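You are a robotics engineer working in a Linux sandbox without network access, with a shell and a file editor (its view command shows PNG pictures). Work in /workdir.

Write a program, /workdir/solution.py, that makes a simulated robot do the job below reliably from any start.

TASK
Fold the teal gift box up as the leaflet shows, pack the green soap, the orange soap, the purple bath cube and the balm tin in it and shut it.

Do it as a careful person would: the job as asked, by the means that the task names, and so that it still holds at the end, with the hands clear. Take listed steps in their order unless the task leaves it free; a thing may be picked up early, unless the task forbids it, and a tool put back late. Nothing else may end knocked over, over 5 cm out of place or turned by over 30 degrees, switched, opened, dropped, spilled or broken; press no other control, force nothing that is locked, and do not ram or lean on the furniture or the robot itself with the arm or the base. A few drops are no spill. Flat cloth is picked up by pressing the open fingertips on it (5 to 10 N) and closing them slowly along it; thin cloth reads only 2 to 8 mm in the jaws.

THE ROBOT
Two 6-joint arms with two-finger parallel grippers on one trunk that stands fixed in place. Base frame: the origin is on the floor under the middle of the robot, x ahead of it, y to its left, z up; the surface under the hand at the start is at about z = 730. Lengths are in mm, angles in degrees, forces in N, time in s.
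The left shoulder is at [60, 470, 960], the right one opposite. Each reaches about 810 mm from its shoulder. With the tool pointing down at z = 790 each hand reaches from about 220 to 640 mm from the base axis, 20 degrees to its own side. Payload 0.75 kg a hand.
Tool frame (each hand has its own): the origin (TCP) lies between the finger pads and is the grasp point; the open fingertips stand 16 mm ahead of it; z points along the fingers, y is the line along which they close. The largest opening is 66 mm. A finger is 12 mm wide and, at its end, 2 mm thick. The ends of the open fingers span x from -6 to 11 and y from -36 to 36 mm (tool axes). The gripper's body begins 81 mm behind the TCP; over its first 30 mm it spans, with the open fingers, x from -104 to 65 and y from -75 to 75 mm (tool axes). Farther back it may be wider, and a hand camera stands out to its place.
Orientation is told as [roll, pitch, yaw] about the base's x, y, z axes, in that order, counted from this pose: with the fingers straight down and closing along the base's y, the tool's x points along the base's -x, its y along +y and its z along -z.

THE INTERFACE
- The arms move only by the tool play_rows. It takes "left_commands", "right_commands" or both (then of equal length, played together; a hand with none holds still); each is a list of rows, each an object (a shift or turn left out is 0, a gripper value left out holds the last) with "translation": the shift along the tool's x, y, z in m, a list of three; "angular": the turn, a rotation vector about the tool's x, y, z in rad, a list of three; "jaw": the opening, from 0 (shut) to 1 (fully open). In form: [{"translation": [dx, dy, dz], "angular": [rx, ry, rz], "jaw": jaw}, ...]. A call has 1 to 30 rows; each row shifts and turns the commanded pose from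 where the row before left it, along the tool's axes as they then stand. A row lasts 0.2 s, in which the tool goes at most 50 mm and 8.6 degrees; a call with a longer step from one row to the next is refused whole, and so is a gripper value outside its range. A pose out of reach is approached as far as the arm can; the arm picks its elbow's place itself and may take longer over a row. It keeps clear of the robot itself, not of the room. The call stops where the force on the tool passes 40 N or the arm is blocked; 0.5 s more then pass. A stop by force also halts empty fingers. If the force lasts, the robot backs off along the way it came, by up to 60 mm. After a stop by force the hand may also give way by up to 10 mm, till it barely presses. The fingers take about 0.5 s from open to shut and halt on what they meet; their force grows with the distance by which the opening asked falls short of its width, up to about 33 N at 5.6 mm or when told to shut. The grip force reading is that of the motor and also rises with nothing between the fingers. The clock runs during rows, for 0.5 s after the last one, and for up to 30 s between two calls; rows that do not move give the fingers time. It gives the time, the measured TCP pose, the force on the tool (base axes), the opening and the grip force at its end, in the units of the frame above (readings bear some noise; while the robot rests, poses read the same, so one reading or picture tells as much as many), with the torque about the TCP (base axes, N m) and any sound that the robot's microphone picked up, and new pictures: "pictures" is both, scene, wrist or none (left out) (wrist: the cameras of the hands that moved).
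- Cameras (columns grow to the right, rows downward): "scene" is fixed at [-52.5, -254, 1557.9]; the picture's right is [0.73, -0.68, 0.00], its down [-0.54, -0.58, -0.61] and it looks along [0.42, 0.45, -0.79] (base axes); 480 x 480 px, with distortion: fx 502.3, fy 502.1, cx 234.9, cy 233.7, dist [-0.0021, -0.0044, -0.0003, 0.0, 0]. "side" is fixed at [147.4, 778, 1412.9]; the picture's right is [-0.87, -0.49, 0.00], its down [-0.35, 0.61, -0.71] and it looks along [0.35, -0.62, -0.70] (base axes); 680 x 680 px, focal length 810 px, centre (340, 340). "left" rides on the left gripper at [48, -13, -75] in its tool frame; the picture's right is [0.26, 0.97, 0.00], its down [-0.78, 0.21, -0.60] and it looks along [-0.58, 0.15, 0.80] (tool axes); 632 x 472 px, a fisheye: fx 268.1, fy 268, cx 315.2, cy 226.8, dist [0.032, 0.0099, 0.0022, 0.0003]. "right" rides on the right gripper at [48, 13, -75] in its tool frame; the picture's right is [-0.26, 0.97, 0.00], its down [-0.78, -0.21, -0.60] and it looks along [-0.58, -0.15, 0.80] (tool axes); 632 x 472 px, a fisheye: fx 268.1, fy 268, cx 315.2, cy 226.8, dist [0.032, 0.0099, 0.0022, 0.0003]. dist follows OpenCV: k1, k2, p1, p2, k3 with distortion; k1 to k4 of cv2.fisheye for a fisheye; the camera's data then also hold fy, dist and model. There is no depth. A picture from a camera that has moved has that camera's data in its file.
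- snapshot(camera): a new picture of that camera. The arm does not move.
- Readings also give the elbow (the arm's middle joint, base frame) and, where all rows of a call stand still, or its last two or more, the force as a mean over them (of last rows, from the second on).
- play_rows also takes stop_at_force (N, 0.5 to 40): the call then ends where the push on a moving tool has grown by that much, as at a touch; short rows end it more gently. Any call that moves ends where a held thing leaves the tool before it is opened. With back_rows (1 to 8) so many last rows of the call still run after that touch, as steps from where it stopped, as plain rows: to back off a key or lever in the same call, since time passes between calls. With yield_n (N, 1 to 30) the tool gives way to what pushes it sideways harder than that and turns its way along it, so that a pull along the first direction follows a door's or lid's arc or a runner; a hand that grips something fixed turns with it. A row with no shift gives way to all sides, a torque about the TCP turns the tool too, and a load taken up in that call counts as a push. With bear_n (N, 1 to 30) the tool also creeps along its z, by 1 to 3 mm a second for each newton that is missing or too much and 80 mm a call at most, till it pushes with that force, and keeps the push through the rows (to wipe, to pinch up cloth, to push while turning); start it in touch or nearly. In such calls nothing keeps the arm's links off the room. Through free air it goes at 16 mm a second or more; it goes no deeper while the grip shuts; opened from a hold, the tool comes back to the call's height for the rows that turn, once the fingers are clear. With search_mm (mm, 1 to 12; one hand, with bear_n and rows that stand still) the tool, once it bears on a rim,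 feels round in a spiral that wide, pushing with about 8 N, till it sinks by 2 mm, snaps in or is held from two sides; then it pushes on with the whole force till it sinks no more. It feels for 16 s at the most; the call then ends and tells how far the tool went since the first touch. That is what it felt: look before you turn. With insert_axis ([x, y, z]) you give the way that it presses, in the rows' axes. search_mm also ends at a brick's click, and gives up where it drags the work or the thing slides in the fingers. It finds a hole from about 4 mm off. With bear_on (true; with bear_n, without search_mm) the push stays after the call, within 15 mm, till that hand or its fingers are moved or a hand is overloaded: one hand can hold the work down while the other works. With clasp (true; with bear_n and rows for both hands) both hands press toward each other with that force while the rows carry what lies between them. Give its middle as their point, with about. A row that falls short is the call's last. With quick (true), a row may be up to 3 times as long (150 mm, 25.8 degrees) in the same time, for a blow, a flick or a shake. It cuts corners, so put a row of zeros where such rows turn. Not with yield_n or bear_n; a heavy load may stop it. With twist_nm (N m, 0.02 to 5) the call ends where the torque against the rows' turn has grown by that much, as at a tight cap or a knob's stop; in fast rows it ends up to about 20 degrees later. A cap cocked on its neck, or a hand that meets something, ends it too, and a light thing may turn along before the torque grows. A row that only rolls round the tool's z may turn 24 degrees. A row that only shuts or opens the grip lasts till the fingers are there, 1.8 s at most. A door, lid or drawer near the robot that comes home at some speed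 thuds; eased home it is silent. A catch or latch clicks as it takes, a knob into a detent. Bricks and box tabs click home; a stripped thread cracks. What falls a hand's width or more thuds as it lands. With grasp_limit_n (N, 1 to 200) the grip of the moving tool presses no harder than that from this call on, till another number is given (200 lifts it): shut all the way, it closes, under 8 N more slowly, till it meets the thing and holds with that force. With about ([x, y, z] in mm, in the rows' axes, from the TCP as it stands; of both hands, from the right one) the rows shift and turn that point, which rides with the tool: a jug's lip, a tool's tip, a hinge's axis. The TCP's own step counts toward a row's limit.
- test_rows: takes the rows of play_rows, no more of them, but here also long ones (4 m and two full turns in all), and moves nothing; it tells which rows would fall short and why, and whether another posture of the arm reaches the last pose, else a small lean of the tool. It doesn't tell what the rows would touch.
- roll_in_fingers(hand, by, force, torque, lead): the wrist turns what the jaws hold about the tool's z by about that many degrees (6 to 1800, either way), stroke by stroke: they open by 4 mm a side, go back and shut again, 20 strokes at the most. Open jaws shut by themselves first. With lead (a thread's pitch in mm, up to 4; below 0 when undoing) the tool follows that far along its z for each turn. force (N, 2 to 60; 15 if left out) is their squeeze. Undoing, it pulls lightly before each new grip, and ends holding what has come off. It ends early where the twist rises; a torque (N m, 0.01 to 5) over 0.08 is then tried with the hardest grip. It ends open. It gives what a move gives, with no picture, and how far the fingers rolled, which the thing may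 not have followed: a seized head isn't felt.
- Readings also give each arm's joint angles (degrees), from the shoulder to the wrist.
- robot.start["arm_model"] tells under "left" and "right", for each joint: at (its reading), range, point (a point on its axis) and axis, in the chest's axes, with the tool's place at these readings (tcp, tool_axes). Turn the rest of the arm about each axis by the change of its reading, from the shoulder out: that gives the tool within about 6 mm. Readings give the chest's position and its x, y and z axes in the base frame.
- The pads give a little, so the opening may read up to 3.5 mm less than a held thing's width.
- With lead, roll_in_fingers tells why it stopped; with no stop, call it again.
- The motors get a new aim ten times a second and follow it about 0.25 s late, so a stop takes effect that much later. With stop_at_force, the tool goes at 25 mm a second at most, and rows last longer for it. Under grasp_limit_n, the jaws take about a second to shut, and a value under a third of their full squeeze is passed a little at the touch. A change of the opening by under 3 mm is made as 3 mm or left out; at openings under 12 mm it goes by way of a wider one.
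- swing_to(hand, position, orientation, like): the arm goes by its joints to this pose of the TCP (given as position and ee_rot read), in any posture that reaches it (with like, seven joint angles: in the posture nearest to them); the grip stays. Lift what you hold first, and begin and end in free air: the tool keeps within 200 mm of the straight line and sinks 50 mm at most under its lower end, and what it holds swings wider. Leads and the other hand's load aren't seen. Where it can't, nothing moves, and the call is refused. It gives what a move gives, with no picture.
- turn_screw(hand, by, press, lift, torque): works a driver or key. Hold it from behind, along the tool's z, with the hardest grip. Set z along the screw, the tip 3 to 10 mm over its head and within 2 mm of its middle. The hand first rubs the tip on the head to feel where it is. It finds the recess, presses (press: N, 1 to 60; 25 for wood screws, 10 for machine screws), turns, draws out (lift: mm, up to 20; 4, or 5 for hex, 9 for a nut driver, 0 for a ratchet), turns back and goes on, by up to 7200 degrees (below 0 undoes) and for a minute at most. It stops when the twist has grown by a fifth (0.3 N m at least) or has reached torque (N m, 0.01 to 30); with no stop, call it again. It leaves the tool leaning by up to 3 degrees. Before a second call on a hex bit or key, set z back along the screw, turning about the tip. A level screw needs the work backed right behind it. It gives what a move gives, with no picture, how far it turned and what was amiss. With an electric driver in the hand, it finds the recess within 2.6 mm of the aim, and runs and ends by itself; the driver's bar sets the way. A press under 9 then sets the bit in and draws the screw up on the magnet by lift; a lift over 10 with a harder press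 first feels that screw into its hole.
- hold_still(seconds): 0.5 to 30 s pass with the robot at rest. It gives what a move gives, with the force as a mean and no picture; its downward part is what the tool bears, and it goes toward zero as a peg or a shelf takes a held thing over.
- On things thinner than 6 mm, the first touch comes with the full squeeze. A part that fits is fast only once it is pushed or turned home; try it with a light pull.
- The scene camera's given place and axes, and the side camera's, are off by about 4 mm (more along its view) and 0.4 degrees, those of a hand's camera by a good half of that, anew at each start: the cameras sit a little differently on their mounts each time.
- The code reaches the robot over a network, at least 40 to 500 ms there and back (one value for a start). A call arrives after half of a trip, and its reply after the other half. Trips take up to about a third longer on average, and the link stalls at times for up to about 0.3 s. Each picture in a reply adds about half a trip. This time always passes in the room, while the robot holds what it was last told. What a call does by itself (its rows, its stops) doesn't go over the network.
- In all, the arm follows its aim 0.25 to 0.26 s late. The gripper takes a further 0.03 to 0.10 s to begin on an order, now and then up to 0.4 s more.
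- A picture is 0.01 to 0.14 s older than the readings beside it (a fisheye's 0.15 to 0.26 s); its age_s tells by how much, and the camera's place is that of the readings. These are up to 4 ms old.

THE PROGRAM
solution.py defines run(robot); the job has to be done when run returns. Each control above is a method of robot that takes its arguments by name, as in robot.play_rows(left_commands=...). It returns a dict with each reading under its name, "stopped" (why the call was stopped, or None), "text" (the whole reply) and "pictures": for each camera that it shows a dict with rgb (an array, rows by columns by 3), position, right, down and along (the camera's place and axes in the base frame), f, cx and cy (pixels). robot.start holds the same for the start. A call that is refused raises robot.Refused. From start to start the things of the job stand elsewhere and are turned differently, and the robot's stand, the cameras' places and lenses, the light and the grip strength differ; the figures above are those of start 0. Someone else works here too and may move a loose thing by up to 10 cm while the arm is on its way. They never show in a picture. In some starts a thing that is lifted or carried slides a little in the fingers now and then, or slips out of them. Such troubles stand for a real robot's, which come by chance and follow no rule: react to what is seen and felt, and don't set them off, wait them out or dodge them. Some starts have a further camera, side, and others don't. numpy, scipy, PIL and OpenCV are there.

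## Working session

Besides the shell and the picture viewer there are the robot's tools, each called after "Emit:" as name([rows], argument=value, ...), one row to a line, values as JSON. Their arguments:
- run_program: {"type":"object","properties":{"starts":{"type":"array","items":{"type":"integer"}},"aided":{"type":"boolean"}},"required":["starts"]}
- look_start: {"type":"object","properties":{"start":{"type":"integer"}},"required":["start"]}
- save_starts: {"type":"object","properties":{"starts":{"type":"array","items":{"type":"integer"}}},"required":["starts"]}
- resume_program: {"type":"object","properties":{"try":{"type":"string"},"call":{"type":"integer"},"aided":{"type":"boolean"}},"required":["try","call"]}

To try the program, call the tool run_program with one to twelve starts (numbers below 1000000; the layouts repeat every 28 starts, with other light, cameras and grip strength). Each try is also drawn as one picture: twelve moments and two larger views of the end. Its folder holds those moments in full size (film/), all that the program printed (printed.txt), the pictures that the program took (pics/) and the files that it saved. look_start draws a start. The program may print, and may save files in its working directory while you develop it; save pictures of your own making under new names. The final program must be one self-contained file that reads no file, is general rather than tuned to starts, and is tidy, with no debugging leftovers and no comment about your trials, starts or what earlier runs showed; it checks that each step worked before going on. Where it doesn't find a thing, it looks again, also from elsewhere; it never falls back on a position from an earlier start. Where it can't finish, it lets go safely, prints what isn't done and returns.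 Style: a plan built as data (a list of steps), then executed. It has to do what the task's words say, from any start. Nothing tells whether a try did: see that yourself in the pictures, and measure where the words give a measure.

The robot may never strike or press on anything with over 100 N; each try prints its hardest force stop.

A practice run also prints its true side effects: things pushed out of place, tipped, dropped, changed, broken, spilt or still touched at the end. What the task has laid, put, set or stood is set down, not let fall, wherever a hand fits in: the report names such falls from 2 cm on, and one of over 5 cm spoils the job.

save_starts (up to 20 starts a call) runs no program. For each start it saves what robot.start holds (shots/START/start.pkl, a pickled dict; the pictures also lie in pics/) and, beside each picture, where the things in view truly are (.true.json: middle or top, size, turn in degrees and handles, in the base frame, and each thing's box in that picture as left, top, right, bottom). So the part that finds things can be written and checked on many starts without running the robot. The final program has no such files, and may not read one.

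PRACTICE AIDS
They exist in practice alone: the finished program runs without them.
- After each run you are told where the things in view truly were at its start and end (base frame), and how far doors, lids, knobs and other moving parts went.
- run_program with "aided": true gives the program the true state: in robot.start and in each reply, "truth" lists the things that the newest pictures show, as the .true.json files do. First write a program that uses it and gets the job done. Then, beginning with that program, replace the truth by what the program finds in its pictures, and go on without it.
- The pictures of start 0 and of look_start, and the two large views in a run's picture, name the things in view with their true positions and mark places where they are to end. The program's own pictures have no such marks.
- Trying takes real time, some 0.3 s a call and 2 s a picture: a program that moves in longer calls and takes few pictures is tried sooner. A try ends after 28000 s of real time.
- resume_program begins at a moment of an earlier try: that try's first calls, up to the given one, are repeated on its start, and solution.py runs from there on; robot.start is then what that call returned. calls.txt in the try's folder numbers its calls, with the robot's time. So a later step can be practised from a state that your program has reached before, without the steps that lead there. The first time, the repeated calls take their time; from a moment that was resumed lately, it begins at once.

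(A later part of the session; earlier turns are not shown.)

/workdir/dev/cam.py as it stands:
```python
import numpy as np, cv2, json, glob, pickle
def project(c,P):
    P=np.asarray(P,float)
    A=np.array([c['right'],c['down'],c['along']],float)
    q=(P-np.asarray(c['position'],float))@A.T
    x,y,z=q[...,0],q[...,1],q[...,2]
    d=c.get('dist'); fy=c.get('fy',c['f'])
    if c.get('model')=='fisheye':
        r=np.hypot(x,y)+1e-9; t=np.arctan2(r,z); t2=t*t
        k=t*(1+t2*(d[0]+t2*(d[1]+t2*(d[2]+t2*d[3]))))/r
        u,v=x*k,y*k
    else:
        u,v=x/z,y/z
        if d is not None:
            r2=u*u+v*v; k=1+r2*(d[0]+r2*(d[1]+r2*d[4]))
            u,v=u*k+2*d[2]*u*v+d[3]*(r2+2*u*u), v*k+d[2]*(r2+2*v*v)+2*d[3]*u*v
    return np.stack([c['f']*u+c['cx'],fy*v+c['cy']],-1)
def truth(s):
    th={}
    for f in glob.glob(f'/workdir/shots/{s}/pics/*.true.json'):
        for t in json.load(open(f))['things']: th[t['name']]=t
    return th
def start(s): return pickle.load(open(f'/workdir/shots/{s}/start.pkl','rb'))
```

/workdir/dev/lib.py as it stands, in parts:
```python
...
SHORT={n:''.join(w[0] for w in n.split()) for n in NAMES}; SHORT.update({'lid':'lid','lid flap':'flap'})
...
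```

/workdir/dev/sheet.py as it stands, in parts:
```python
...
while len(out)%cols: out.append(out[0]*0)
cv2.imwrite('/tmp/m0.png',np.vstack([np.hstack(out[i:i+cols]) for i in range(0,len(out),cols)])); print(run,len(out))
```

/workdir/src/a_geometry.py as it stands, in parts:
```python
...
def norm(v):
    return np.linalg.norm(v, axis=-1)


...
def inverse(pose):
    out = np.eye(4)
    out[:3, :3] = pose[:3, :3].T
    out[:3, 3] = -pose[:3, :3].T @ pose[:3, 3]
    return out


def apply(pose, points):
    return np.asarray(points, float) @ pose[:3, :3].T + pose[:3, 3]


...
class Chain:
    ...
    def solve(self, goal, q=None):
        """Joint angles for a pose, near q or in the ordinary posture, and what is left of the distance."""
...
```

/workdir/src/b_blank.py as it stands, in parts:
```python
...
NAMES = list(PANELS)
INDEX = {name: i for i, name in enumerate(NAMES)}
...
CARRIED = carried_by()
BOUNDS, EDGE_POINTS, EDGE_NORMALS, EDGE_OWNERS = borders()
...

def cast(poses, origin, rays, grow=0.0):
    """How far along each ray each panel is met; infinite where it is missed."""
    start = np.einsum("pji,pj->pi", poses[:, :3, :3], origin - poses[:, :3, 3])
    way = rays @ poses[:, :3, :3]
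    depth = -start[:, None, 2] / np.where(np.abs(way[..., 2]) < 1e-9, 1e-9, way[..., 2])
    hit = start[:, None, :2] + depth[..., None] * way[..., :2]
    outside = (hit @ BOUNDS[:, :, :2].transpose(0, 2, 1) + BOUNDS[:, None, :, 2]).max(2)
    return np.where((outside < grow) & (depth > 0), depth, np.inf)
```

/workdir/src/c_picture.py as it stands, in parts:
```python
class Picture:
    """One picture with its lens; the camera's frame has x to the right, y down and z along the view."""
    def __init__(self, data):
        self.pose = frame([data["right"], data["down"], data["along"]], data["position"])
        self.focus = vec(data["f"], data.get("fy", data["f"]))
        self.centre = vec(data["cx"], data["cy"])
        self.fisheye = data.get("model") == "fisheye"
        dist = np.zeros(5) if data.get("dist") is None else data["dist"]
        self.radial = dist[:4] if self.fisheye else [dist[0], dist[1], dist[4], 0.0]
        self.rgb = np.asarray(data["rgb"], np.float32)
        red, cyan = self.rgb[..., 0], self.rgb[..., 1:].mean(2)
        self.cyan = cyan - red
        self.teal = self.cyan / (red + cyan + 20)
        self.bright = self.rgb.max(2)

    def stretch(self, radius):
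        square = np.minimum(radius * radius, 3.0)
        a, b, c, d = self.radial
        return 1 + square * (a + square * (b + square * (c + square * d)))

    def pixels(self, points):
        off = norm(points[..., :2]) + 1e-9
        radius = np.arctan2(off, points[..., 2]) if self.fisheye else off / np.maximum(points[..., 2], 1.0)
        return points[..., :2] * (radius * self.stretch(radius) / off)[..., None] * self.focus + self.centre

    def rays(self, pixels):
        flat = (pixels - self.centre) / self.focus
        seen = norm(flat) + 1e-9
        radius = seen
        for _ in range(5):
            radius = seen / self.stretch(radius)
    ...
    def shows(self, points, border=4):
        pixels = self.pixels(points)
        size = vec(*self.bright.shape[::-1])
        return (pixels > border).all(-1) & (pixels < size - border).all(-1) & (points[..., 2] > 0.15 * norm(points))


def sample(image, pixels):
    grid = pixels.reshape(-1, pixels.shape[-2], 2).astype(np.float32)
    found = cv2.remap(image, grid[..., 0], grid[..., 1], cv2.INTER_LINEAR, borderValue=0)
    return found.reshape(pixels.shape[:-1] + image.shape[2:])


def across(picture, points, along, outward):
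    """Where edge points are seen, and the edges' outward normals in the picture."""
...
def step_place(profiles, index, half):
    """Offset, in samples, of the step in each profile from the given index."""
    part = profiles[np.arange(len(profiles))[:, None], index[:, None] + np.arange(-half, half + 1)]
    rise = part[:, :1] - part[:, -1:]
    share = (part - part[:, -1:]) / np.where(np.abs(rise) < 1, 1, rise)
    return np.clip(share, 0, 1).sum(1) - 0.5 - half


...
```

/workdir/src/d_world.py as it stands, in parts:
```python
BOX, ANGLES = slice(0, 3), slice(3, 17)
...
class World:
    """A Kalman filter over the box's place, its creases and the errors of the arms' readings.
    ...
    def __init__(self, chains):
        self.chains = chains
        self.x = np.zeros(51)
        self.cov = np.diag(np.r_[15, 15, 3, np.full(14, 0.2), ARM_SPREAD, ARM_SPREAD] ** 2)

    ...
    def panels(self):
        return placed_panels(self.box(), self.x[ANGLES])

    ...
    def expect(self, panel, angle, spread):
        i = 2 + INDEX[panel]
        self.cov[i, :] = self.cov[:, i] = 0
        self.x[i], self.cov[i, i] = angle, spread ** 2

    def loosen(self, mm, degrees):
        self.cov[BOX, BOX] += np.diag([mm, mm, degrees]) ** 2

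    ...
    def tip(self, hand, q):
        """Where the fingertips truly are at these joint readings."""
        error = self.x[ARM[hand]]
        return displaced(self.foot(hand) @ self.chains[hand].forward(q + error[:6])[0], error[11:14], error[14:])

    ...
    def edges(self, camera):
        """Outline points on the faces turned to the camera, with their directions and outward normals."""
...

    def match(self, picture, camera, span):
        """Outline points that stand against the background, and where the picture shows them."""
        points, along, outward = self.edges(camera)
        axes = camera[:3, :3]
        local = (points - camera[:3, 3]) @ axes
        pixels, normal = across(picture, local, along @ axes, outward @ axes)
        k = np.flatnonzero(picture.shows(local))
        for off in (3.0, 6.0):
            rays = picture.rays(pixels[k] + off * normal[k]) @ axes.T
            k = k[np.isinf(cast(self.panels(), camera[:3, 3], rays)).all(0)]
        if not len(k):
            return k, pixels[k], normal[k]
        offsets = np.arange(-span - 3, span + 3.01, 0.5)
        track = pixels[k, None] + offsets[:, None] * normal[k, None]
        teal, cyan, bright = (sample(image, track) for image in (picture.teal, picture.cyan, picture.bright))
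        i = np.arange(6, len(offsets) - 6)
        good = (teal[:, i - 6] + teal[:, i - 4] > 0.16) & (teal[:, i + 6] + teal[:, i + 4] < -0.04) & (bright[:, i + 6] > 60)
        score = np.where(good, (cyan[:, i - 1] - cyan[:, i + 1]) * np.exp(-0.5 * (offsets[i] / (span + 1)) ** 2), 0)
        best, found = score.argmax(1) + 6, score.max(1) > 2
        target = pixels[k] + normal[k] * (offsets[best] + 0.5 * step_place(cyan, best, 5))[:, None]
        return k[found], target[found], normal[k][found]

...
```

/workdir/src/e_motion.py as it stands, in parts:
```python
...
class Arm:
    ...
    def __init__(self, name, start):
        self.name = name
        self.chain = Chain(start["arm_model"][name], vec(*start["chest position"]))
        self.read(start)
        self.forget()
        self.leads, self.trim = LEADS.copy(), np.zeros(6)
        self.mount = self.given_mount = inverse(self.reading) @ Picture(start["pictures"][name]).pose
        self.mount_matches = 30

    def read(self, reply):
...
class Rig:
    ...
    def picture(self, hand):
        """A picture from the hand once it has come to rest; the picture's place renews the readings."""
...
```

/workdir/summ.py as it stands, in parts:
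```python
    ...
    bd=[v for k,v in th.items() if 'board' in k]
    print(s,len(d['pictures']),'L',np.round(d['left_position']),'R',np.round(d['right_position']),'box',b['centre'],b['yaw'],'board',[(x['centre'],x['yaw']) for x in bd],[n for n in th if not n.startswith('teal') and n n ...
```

View /tmp/tops0.png

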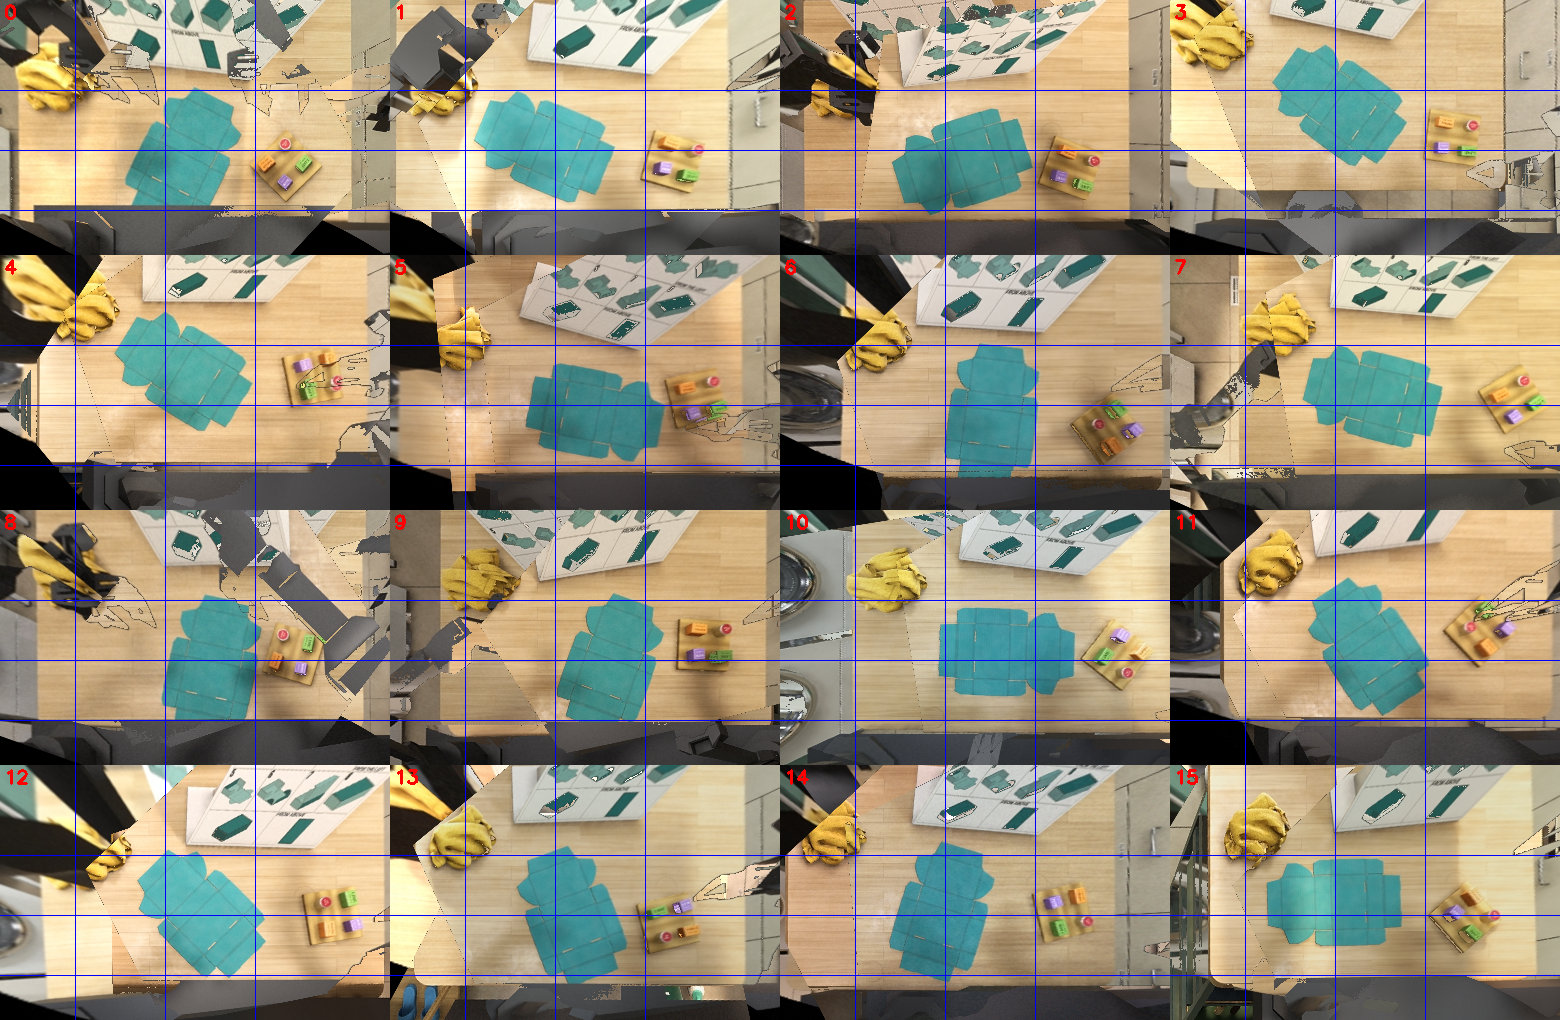

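View /tmp/tops12.png

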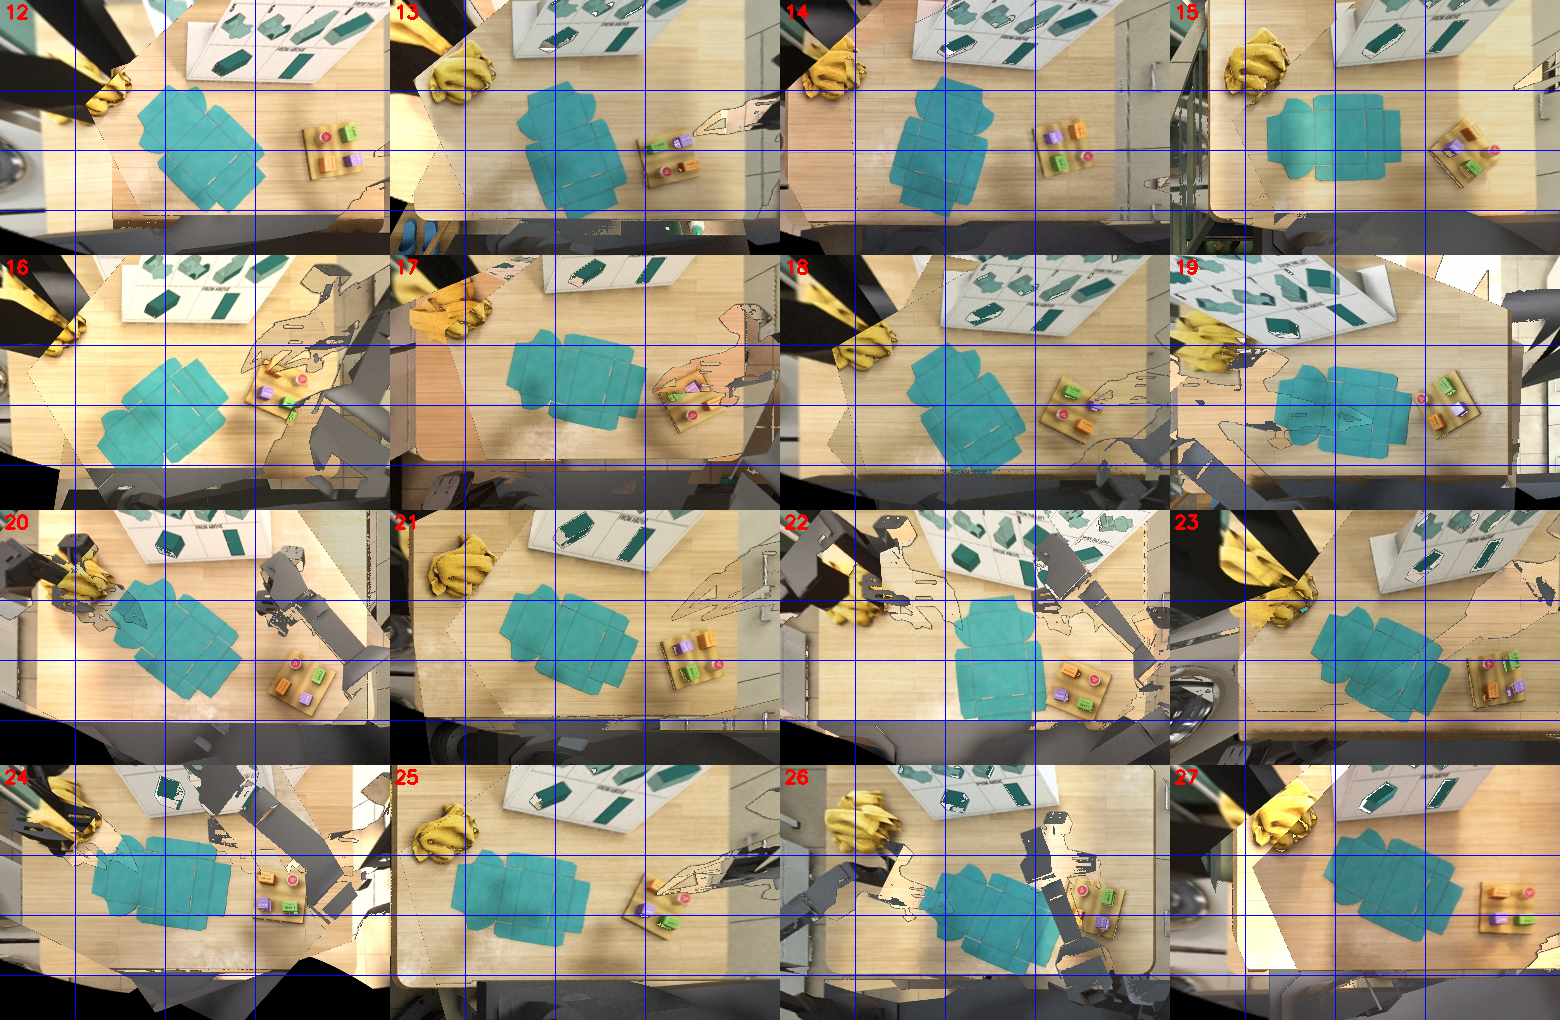

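```bash
cd /workdir; python3 - <<'E'
import sys; sys.path.insert(0,'dev')
from lib import *
out=[]
for r,idx in(('025',(1,4,9,12,15,18)),('027',(1,3)),('040',(3,9,14,17))):
    ch,seen=pickle.load(open(glob.glob(f'runs/{r}*/seen.pkl')[0],'rb')); print(r,len(seen))
    for i in idx:
        s=seen[min(i,len(seen)-1)]; im=np.ascontiguousarray(s['data']['rgb'][::-1,::-1,::-1]); im=cv2.resize(im,(530,396),interpolation=cv2.INTER_AREA); cv2.putText(im,f"{r} {s['call']}",(4,18),0,.6,(0,0,255),2); out.append(im)
cv2.imwrite('/tmp/m0.png',np.vstack([np.hstack(out[i:i+3]) for i in range(0,12,3)]))
print(ch['left'].limits.tolist())
E
```

```text
025 29
027 4
040 21
[[-175.0, 175.0], [-104.0, 70.0], [2.0, 178.0], [-175.0, 175.0], [-105.0, 126.0], [-175.0, 175.0]]
```

View /tmp/m0.png

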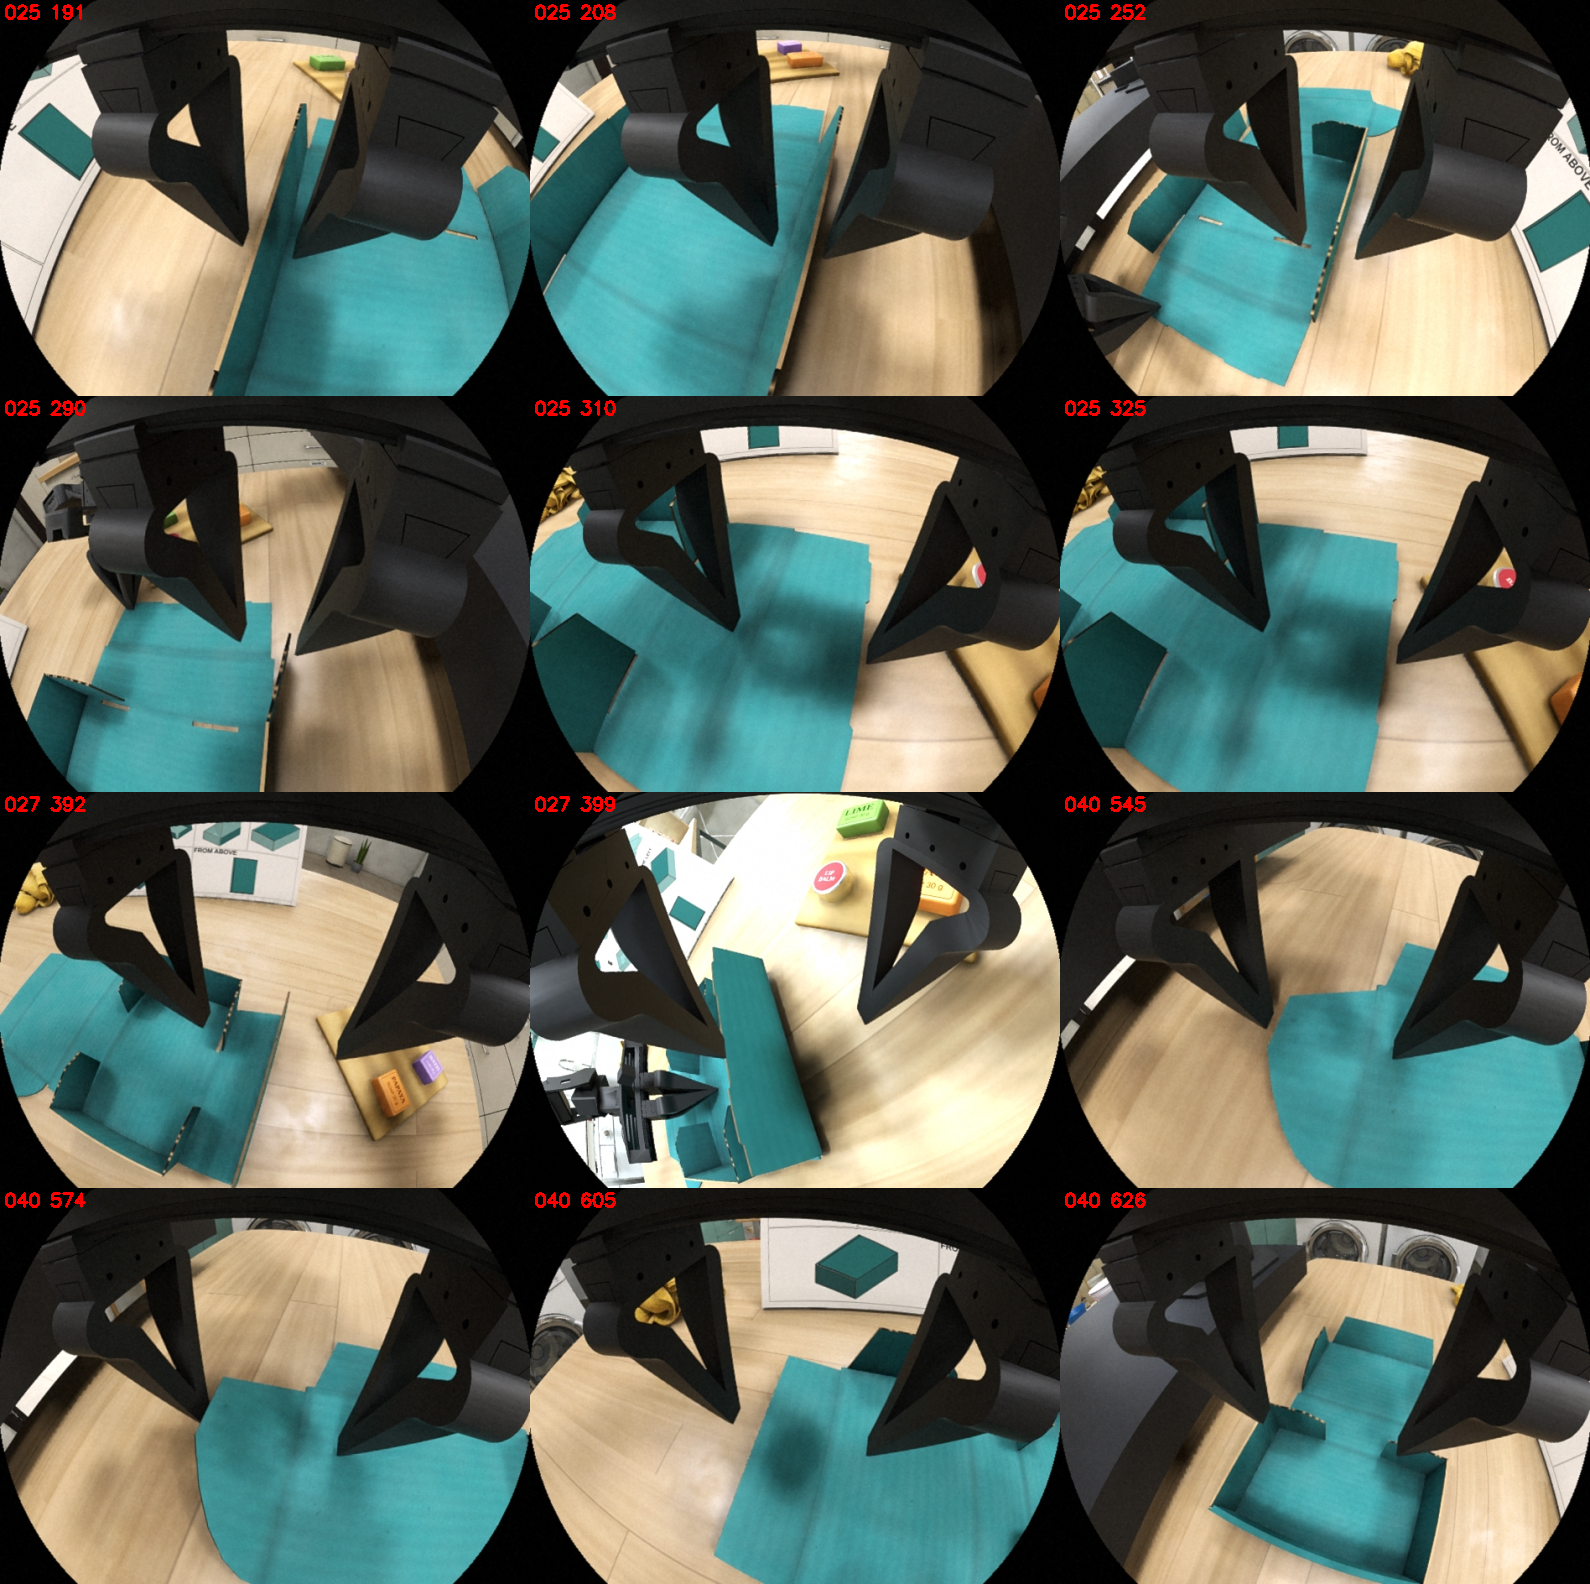

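```bash
cd /workdir; python3 - <<'E'
import sys; sys.path.insert(0,'dev')
from cam import *
rows=[]
for c in('scene','right'):
    ims=[]
    for s in range(28):
        t=truth(s); d=start(s)['pictures'][c]
        P=np.mean([t[k]['centre'] for k in('green soap','orange soap','purple bath cube','balm tin')],0); u=project(d,P); r=int(115*d['f']/np.linalg.norm(P-d['position']))
        im=cv2.getRectSubPix(np.ascontiguousarray(d['rgb'][...,::-1]),(2*r,2*r),(float(u[0]),float(u[1]))); im=cv2.resize(im,(160,160),interpolation=cv2.INTER_CUBIC); cv2.putText(im,str(s),(2,14),0,.5,(0,0,255),1); ims.append(im)
    ims+= [ims[0]*0]*2
    rows+=[np.hstack(ims[i:i+10]) for i in range(0,30,10)]
cv2.imwrite('/tmp/m0.png',np.vstack(rows))
E
```

```text
(no output)
```

View /tmp/m0.png

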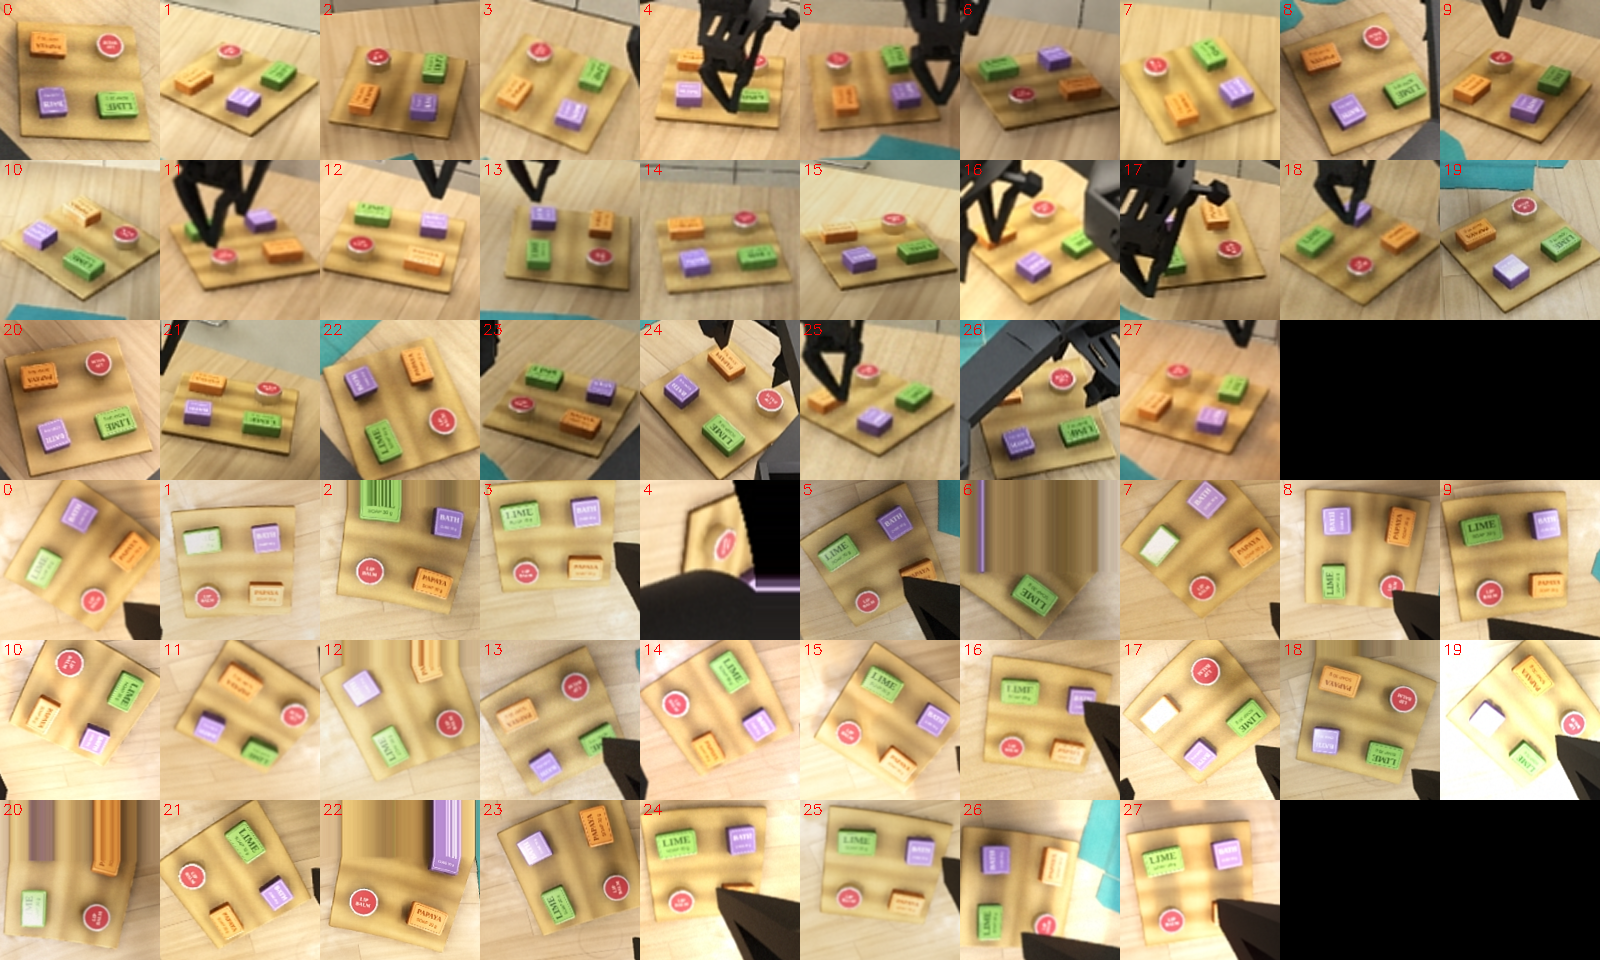

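```bash
cd /workdir; cp -r src dev/src_old; python3 - <<'E'
import re
p='src/c_picture.py'; s=open(p).read()
a=s.index('        red, cyan = self.rgb'); b=s.index('    def stretch')
s=s[:a]+'''        self.bright = self.rgb.max(2)
        self.cyan = self.rgb[..., 1:].min(2) - self.rgb[..., 0]
        smooth = cv2.GaussianBlur(self.rgb, (0, 0), 0.7)
        blue_green = smooth[..., 1:].min(2)
        teal = (blue_green - smooth[..., 0]) / (blue_green + 20)
        lit = (smooth.max(2) > 0.3 * np.percentile(self.bright, 90)) | (teal > 0.27)
        # 1 on the teal card, -1 on anything else, 0 where the robot or darkness hides the view.
        self.card = np.clip((teal - 0.1) / 0.08, -1, 1) * lit

    def hide_fingers(self, mount, width):
        for sign in (1, -1):
            corners = [(x, sign * (width / 2 + y), -h) for h in (-0.5, 25, 50, 70)
                       for x in (-5.5 - 0.36 * h, 5.5 + 0.22 * h) for y in (-0.7, 3.4 + 0.42 * h)]
            outline = cv2.convexHull(self.pixels(apply(inverse(mount), corners)).astype(np.int32))
            cv2.fillConvexPoly(self.card, outline, 0.0)

'''+s[b:]
open(p,'w').write(s)

p='src/d_world.py'; s=open(p).read()
a=s.index('    def match(')
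s=s[:a]+'''    def outline(self, picture, camera):
        """The edge points in view: their numbers, pixels and normals, and whether no card lies behind them."""
        points, along, outward = self.edges(camera)
        poses, axes, eye = self.panels(), camera[:3, :3], camera[:3, 3]
        local = (points - eye) @ axes
        k = np.flatnonzero(picture.shows(local))
        pixels, normal = across(picture, local[k], along[k] @ axes, outward[k] @ axes)
        inside, on, near, far = (cast(poses, eye, picture.rays(pixels + off * normal) @ axes.T) for off in (-3, 0, 3, 6))
        distance, behind = norm(local[k]), np.minimum(near, far).min(0)
        faced = inside.argmin(0) == EDGE_OWNERS[k]
        keep = (on.min(0) > distance - 4) & np.isfinite(inside.min(0)) & (np.isinf(behind) | faced & (behind > distance + 8))
        return k[keep], pixels[keep], normal[keep], np.isinf(behind[keep])

    def match(self, picture, camera, span):
        """Edge points that the picture shows within span pixels, their places there, and how many it should show."""
        k, pixels, normal, free = self.outline(picture, camera)
        if not len(k):
            return k, pixels, normal, 0
        offsets = np.arange(-span - 3, span + 3.01, 0.5)
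        track = pixels[:, None] + offsets[:, None] * normal[:, None]
        card, cyan = sample(picture.card, track), sample(picture.cyan, track)
        i = np.arange(6, len(offsets) - 6)
        fall = (cyan[:, i - 2] - cyan[:, i + 2]) / (np.maximum(cyan[:, i - 2], cyan[:, i + 2]).clip(0) + 15)
        inside, outside = card[:, i - 6] + card[:, i - 4], card[:, i + 6] + card[:, i + 4]
        strength = np.where(free[:, None], fall * (outside < -0.8), np.abs(fall) * (np.abs(outside) > 0.3) * (span < 9))
        score = np.where((inside > 0.8) & (strength > 0.16), np.abs(cyan[:, i - 1] - cyan[:, i + 1]), 0)
        score = score * np.exp(-0.5 * (offsets[i] / (span + 1)) ** 2)
        best, found = score.argmax(1) + 6, score.max(1) > 1
        target = pixels + normal * (offsets[best] + 0.5 * step_place(cyan, best, 3))[:, None]
        hidden = (card[:, np.abs(offsets) <= 3] == 0).any(1)
        return k[found], target[found], normal[found], int((found | ~hidden).sum())

    def search_place(self, picture, camera, spread):
        """Moves the box to where the outline of its well-known panels fits the picture best."""
        k, _, normal, free = self.outline(picture, camera)
        known = ~(CARRIED & (np.sqrt(np.diag(self.cov))[ANGLES] > 5)).any(1)[EDGE_OWNERS[k]] & free
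        if known.sum() < 20:
            return
        stride = 1 + known.sum() // 150
        points, normal = self.edges(camera)[0][k[known]][::stride], normal[known][::stride]
        grid = np.stack(np.meshgrid(*[np.linspace(-2.8, 2.8, count) for count in (19, 19, 11)]), -1).reshape(-1, 3)
        moves = grid * spread
        reach = 3 + 0.35 * spread[0] * picture.focus[0] / np.median(norm(points - camera[:3, 3]))
        arms = (points[:, :2] - self.x[:2]) @ (1, 1j)
        flat = arms * np.exp(1j * np.radians(moves[:, 2:])) + ((moves[:, :2] + self.x[:2]) @ (1, 1j))[:, None]
        pixels = picture.pixels(apply(inverse(camera), np.stack(np.broadcast_arrays(flat.real, flat.imag, points[:, 2]), -1)))
        blurred = cv2.GaussianBlur(picture.card, (0, 0), reach / 2)
        score = (sample(blurred, pixels - reach * normal) - sample(blurred, pixels + reach * normal)).mean(1)
        self.x[BOX] += moves[(score - 0.012 * norm(grid) ** 2).argmax()]

    def search_angle(self, picture, camera, panel):
        """Turns a panel to the angle at which its edges and its area fit the picture best."""
        i, mean, spread = 2 + INDEX[panel], self.angle(panel), self.spread(panel)
        angles = np.arange(max(-12, mean - 3 * spread), min(135, mean + 3 * spread), 3.0)
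        pixels = np.stack(np.meshgrid(*[np.arange(4, size, 7) for size in picture.card.shape[::-1]]), -1).reshape(-1, 2)
        card, rays = picture.card[pixels[:, 1], pixels[:, 0]], picture.rays(pixels) @ camera[:3, :3].T
        moved = CARRIED[:, INDEX[panel] - 1]
        bare = (card != 0) & np.isinf(cast(self.panels(), camera[:3, 3], rays, ~moved)).all(0)
        scores = []
        for angle in angles:
            self.x[i] = angle
            k, _, _, due = self.match(picture, camera, 3)
            covered = np.isfinite(cast(self.panels(), camera[:3, 3], rays[bare], moved)).any(0)
            scores.append(2 * len(k) - due + 0.25 * card[bare][covered].sum() - 2 * ((angle - mean) / spread) ** 2)
        self.x[i] = angles[np.argmax(scores)]

    def refine(self, hand, q, mount, picture, prior, spans):
        """Fits the whole state to the picture's edges; gives its covariance and the numbers of fitting and due points."""
        knowledge = np.linalg.inv(self.cov)
        for span in spans:
            k, target, normal, due = self.match(picture, self.tip(hand, q) @ mount, span)
            if len(k) < 12:
                return self.cov, 0, due
            for _ in range(2):
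                camera = self.tip(hand, q) @ mount
                points = self.edges(camera)[0][k]
                miss, *moved = (((picture.pixels(apply(inverse(camera), points + 0.05 * way)) - target) * normal).sum(1)
                                for way in (0 * X, X, Y, Z))
                slopes = self.slopes(hand, q, points, EDGE_OWNERS[k], (np.array(moved) - miss).T / 0.05)
                weight = 0.2 / (max(0.7, span / 4) ** 2 + miss ** 2)
                total = knowledge + slopes.T @ (slopes * weight[:, None])
                self.x = self.x - np.linalg.solve(total, slopes.T @ (weight * miss) + knowledge @ (self.x - prior))
        return np.linalg.inv(total), int((np.abs(miss) < 1.5).sum()), due

    def observe(self, hand, q, mount, picture):
        """Takes in a hand camera's picture, if the box is found in it; gives the share of its edges that fit."""
        prior, camera = self.x.copy(), self.tip(hand, q) @ mount
        rough = self.looks[hand] < 3
        spread = np.sqrt(np.diag(self.cov)[BOX] + rough * vec(12, 12, 3) ** 2)
        if spread[:2].max() > 2.5:
            self.search_place(picture, camera, np.maximum(spread, (spread[:2].max(), spread[:2].max(), 1)))
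        unsure = [panel for panel in NAMES[1:] if self.spread(panel) > 5]
        for panel in unsure + unsure[:-1]:
            self.search_angle(picture, camera, panel)
        spans = (30, 20, 12, 6, 3, 3) if rough or spread[0] > 14 else (12, 7, 4, 3, 3)
        cov, fitting, due = self.refine(hand, q, mount, picture, prior, spans)
        share = fitting / max(due, 30)
        if share < 0.5:
            self.x = prior
        else:
            self.cov = cov
            self.looks[hand] += 1
        return share
'''
s=s.replace("        self.x = np.zeros(51)\n","        self.looks = dict.fromkeys(HANDS, 0)\n        self.x = np.zeros(51)\n")
open(p,'w').write(s)

p='src/b_blank.py'; s=open(p).read()
a=s.index('def cast(')
s=s[:a]+'''def cast(poses, origin, rays, chosen=slice(None)):
    """How far along each ray each panel is met; infinite where it is missed."""
    poses, bounds = poses[chosen], BOUNDS[chosen]
    start = np.einsum("pji,pj->pi", poses[:, :3, :3], origin - poses[:, :3, 3])
    way = rays @ poses[:, :3, :3]
    depth = -start[:, None, 2] / np.where(np.abs(way[..., 2]) < 1e-9, 1e-9, way[..., 2])
    hit = start[:, None, :2] + depth[..., None] * way[..., :2]
    outside = (hit @ bounds[:, :, :2].transpose(0, 2, 1) + bounds[:, None, :, 2]).max(2)
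    return np.where((outside < 0) & (depth > 0), depth, np.inf)
'''
open(p,'w').write(s)
E
cat > dev/t4.py <<'E'
import sys; sys.path.insert(0,'/workdir/dev')
from lib import *
rng=np.random.default_rng(0); bad=0;n=0;t0=time.time()
for r in sys.argv[1:]:
    ch,seen=pickle.load(open(glob.glob(f'runs/{r}*/seen.pkl')[0],'rb')); last=None
    for s in seen:
        tr=s['true']; ch_=[p for p in NAMES[1:] if last is not None and abs(tr.get(p,0)-last.get(p,0))>8]; last=tr
        if 'post' not in s or tr['box'][2]>1: continue
        w=World(ch); w.looks=dict.fromkeys(HANDS,5); w.x=s['post'].copy(); w.cov=s['cov'].copy()
        for p in NAMES[1:]: w.expect(p,tr.get(p,0),1.5)
        for p in ch_: w.expect(p,tr[p]+rng.normal()*15,25)
        w.cov[:3,:]=0;w.cov[:,:3]=0; w.loosen(8,3); w.x[:3]+=rng.normal(size=3)*(8,8,3)
        pic=Picture(s['data']); pic.hide_fingers(s['mount'],s['width']); sh=w.observe(s['hand'],s['q'],s['mount'],pic); n+=1
        d=w.x[:3]-s['post'][:3]; e=[(SHORT[p],round(tr[p]),round(w.angle(p)),round(w.spread(p),1)) for p in ch_]
        b=sh<.5 or norm(d[:2])>3 or abs(d[2])>1.5 or any(abs(a-b)>4 for _,a,b,_ in e); bad+=b
        if b or ch_: print(r,s['call'],s['hand'][0],'BAD' if b else '',round(sh,2),d,np.sqrt(np.diag(w.cov))[:3],[(a,b,c,float(d)) for a,b,c,d in e])
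print(bad,n,(time.time()-t0)/n)
E
python3 dev/t4.py 018 025 027 034 040
```

```text
018 16 l BAD 0.75 [2.6 2.2 0.4] [3.4 4.1 0.8] []
018 20 l BAD 0.77 [-3.8 -2.5  2.4] [3.4 4.2 0.8] []
018 22 l BAD 0.98 [-4.1 -4.3  1.1] [3.7 4.1 0.9] []
018 26 l BAD 0.98 [-7.3  0.4 -9.7] [3.6 3.9 0.8] []
018 28 l BAD 0.99 [-8.9  3.1 -9.1] [3.3 4.1 0.8] []
018 32 l BAD 1.0 [-1.3  5.7 -7.5] [3.3 4.1 0.8] []
018 34 l BAD 0.8 [ 1.   6.4 -7.4] [3.4 4.  0.8] []
018 59 l  1.0 [1.  2.5 0.5] [3.6 4.5 0.9] [('rs', 10, 10, 1.7)]
018 61 l BAD 0.97 [0.3 3.5 0.3] [3.1 4.4 0.8] []
018 74 l BAD 0.98 [4.  7.3 0.9] [3.1 4.2 0.8] [('rs', 24, 25, 2.3)]
018 76 l BAD 0.97 [-0.5 -3.1 -0.2] [3.1 4.2 0.8] []
018 96 l BAD 0.89 [-10.6  -1.4  -1.2] [3.1 4.5 0.8] [('rs', 82, 82, 0.8)]
018 98 l BAD 0.95 [-10.8   1.6  -0.5] [3.  4.2 0.7] []
018 100 l BAD 0.94 [-9.7  3.9 -0.5] [3.  4.1 0.7] []
018 115 l BAD 1.0 [3.2 4.3 0.6] [3.1 4.2 0.7] []
018 130 l  0.97 [0.  1.5 0.1] [3.1 4.2 0.7] [('ls', 20, 21, 2.4)]
018 134 l BAD 0.95 [-1.7 -3.8 -0.5] [3.  4.4 0.7] []
018 151 l BAD 0.08 [ 4.6 10.4 -2.3] [8. 8. 3.] [('ls', 73, 83, 25.0)]
025 221 l BAD 0.94 [-0.1 -2.3 -0.1] [2.3 2.7 0.5] [('ls', 87, 89, 0.5), ('lfe', -10, 3, 0.9), ('lbe', -10, 3, 1.6)]
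025 252 l  0.85 [ 1.2  0.5 -0.4] [2.3 2.5 0.4] [('rbe', 87, 84, 2.9)]
025 267 l BAD 0.87 [ 0.1 -0.4 -0.5] [2.4 2.4 0.4] [('rfe', 87, 65, 25.0)]
025 284 r  0.68 [-0.3 -0.8 -0.1] [2.3 2.1 0.5] [('lbe', 87, 91, 25.0)]
025 290 l BAD 0.8 [ 1.8  8.6 -0.2] [2.2 2.5 0.6] []
025 303 l  0.93 [0.7 1.1 0.1] [2.2 2.2 0.4] [('lfe', 87, 83, 1.5)]
025 336 l  0.93 [-0.1 -1.1  0.2] [2.3 2.3 0.4] [('iw', 21, 19, 2.8)]
025 368 r  0.73 [ 0.9 -1.5 -0.4] [2.1 2.1 0.4] [('fw', 15, 15, 0.8)]
025 388 l BAD 0.65 [ 0.5 -1.2  0.1] [2.1 2.  0.4] [('iw', 80, 57, 25.0)]
027 392 l BAD 0.8 [-1.7 -2.2  0.1] [2.1 2.  0.4] [('iw', 75, 68, 25.0)]
027 394 l BAD 0.89 [-0.1 -3.6  0.1] [2.  2.1 0.4] []
034 456 l BAD 0.94 [ 0.2 -0.1 -0. ] [2.1 2.1 0.4] [('wt', 90, 72, 22.3), ('iw', 89, 100, 25.0)]
034 465 l BAD 0.85 [0.  3.2 0. ] [2.1 2.1 0.4] []
034 478 l BAD 0.95 [ 0.1 -0.5  0.2] [2.2 2.2 0.4] [('rlw', 26, 32, 5.1)]
034 493 l  0.94 [-0.1 -0.4  0. ] [2.2 2.1 0.4] [('rlw', 81, 81, 0.7)]
034 508 l  0.91 [-0.8 -1.8 -0.3] [2.1 2.1 0.4] [('llw', 24, 25, 2.3)]
034 525 l  0.87 [ 1.4 -0.3  0. ] [2.1 2.1 0.4] [('llw', 92, 92, 0.5)]
034 540 l  1.0 [ 1.2 -0.2  0.2] [2.8 2.1 0.5] [('flap', 20, 18, 3.6)]
034 553 l  1.0 [-0.2 -1.3 -0.1] [2.7 2.3 0.5] [('flap', 39, 37, 3.1)]
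034 567 l BAD 0.24 [ -6.  -10.3   4.3] [8. 8. 3.] [('flap', 94, 95, 25.0)]
040 557 l  0.87 [ 1.  -0.4  0.1] [3.8 2.5 0.9] [('llw', 13, 10, 5.0)]
040 570 l BAD 0.37 [-30.2   2.1  -0.1] [8. 8. 3.] [('llw', 30, 39, 25.0)]
040 588 l BAD 0.6 [-2.9  4.   2.4] [2.6 3.9 0.7] [('llw', 90, 105, 1.2)]
040 603 l  1.0 [0.5 0.6 0.1] [2.6 2.2 0.4] [('flap', 26, 24, 3.0)]
040 619 l  1.0 [-0.1  0.3 -0. ] [2.6 2.2 0.4] [('flap', 48, 47, 1.6)]
040 650 l  0.94 [-0.7 -0.8 -0.1] [2.1 2.1 0.4] [('bw', 40, 39, 0.9)]
28 106 0.23187061525740713
```

```bash
cd /workdir; cat > dev/draw.py <<'E'
from lib import *
def overlay(w,hand,q,mount,pic,text='',size=(530,396)):
    im=cv2.resize(np.ascontiguousarray(pic.rgb[...,::-1]).astype(np.uint8),None,fx=2,fy=2,interpolation=cv2.INTER_CUBIC); cam=w.tip(hand,q)@mount
    k,px,n,free=w.outline(pic,cam); kk=w.match(pic,cam,3)[0]
    for i,p,f in zip(k,px,free): cv2.circle(im,tuple((p*2+.5).round().astype(int).tolist()),3,((0,255,0) if f else (0,255,255)) if i in kk else (0,0,255),-1)
    im=cv2.resize(np.ascontiguousarray(im[::-1,::-1]),size,interpolation=cv2.INTER_AREA); cv2.putText(im,text,(4,18),0,.55,(255,0,255),2); return im
def sheet(out,cols=3,name='/tmp/m0.png'):
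    out=list(out)
    while len(out)%cols: out.append(out[0]*0)
    cv2.imwrite(name,np.vstack([np.hstack(out[i:i+cols]) for i in range(0,len(out),cols)]))
E
python3 - <<'E'
import sys; sys.path.insert(0,'/workdir/dev')
from draw import *
out=[]
for r,c in(('025',221),('034',567),('040',570),('040',588),('027',392),('025',290)):
    ch,seen=pickle.load(open(glob.glob(f'runs/{r}*/seen.pkl')[0],'rb')); s=[s for s in seen if s['call']==c][0]
    w=World(ch); w.x=s['post'].copy(); pic=Picture(s['data']); pic.hide_fingers(s['mount'],s['width']); out.append(overlay(w,s['hand'],s['q'],s['mount'],pic,f'{r} {c}'))
sheet(out)
E
```

```text
(no output)
```

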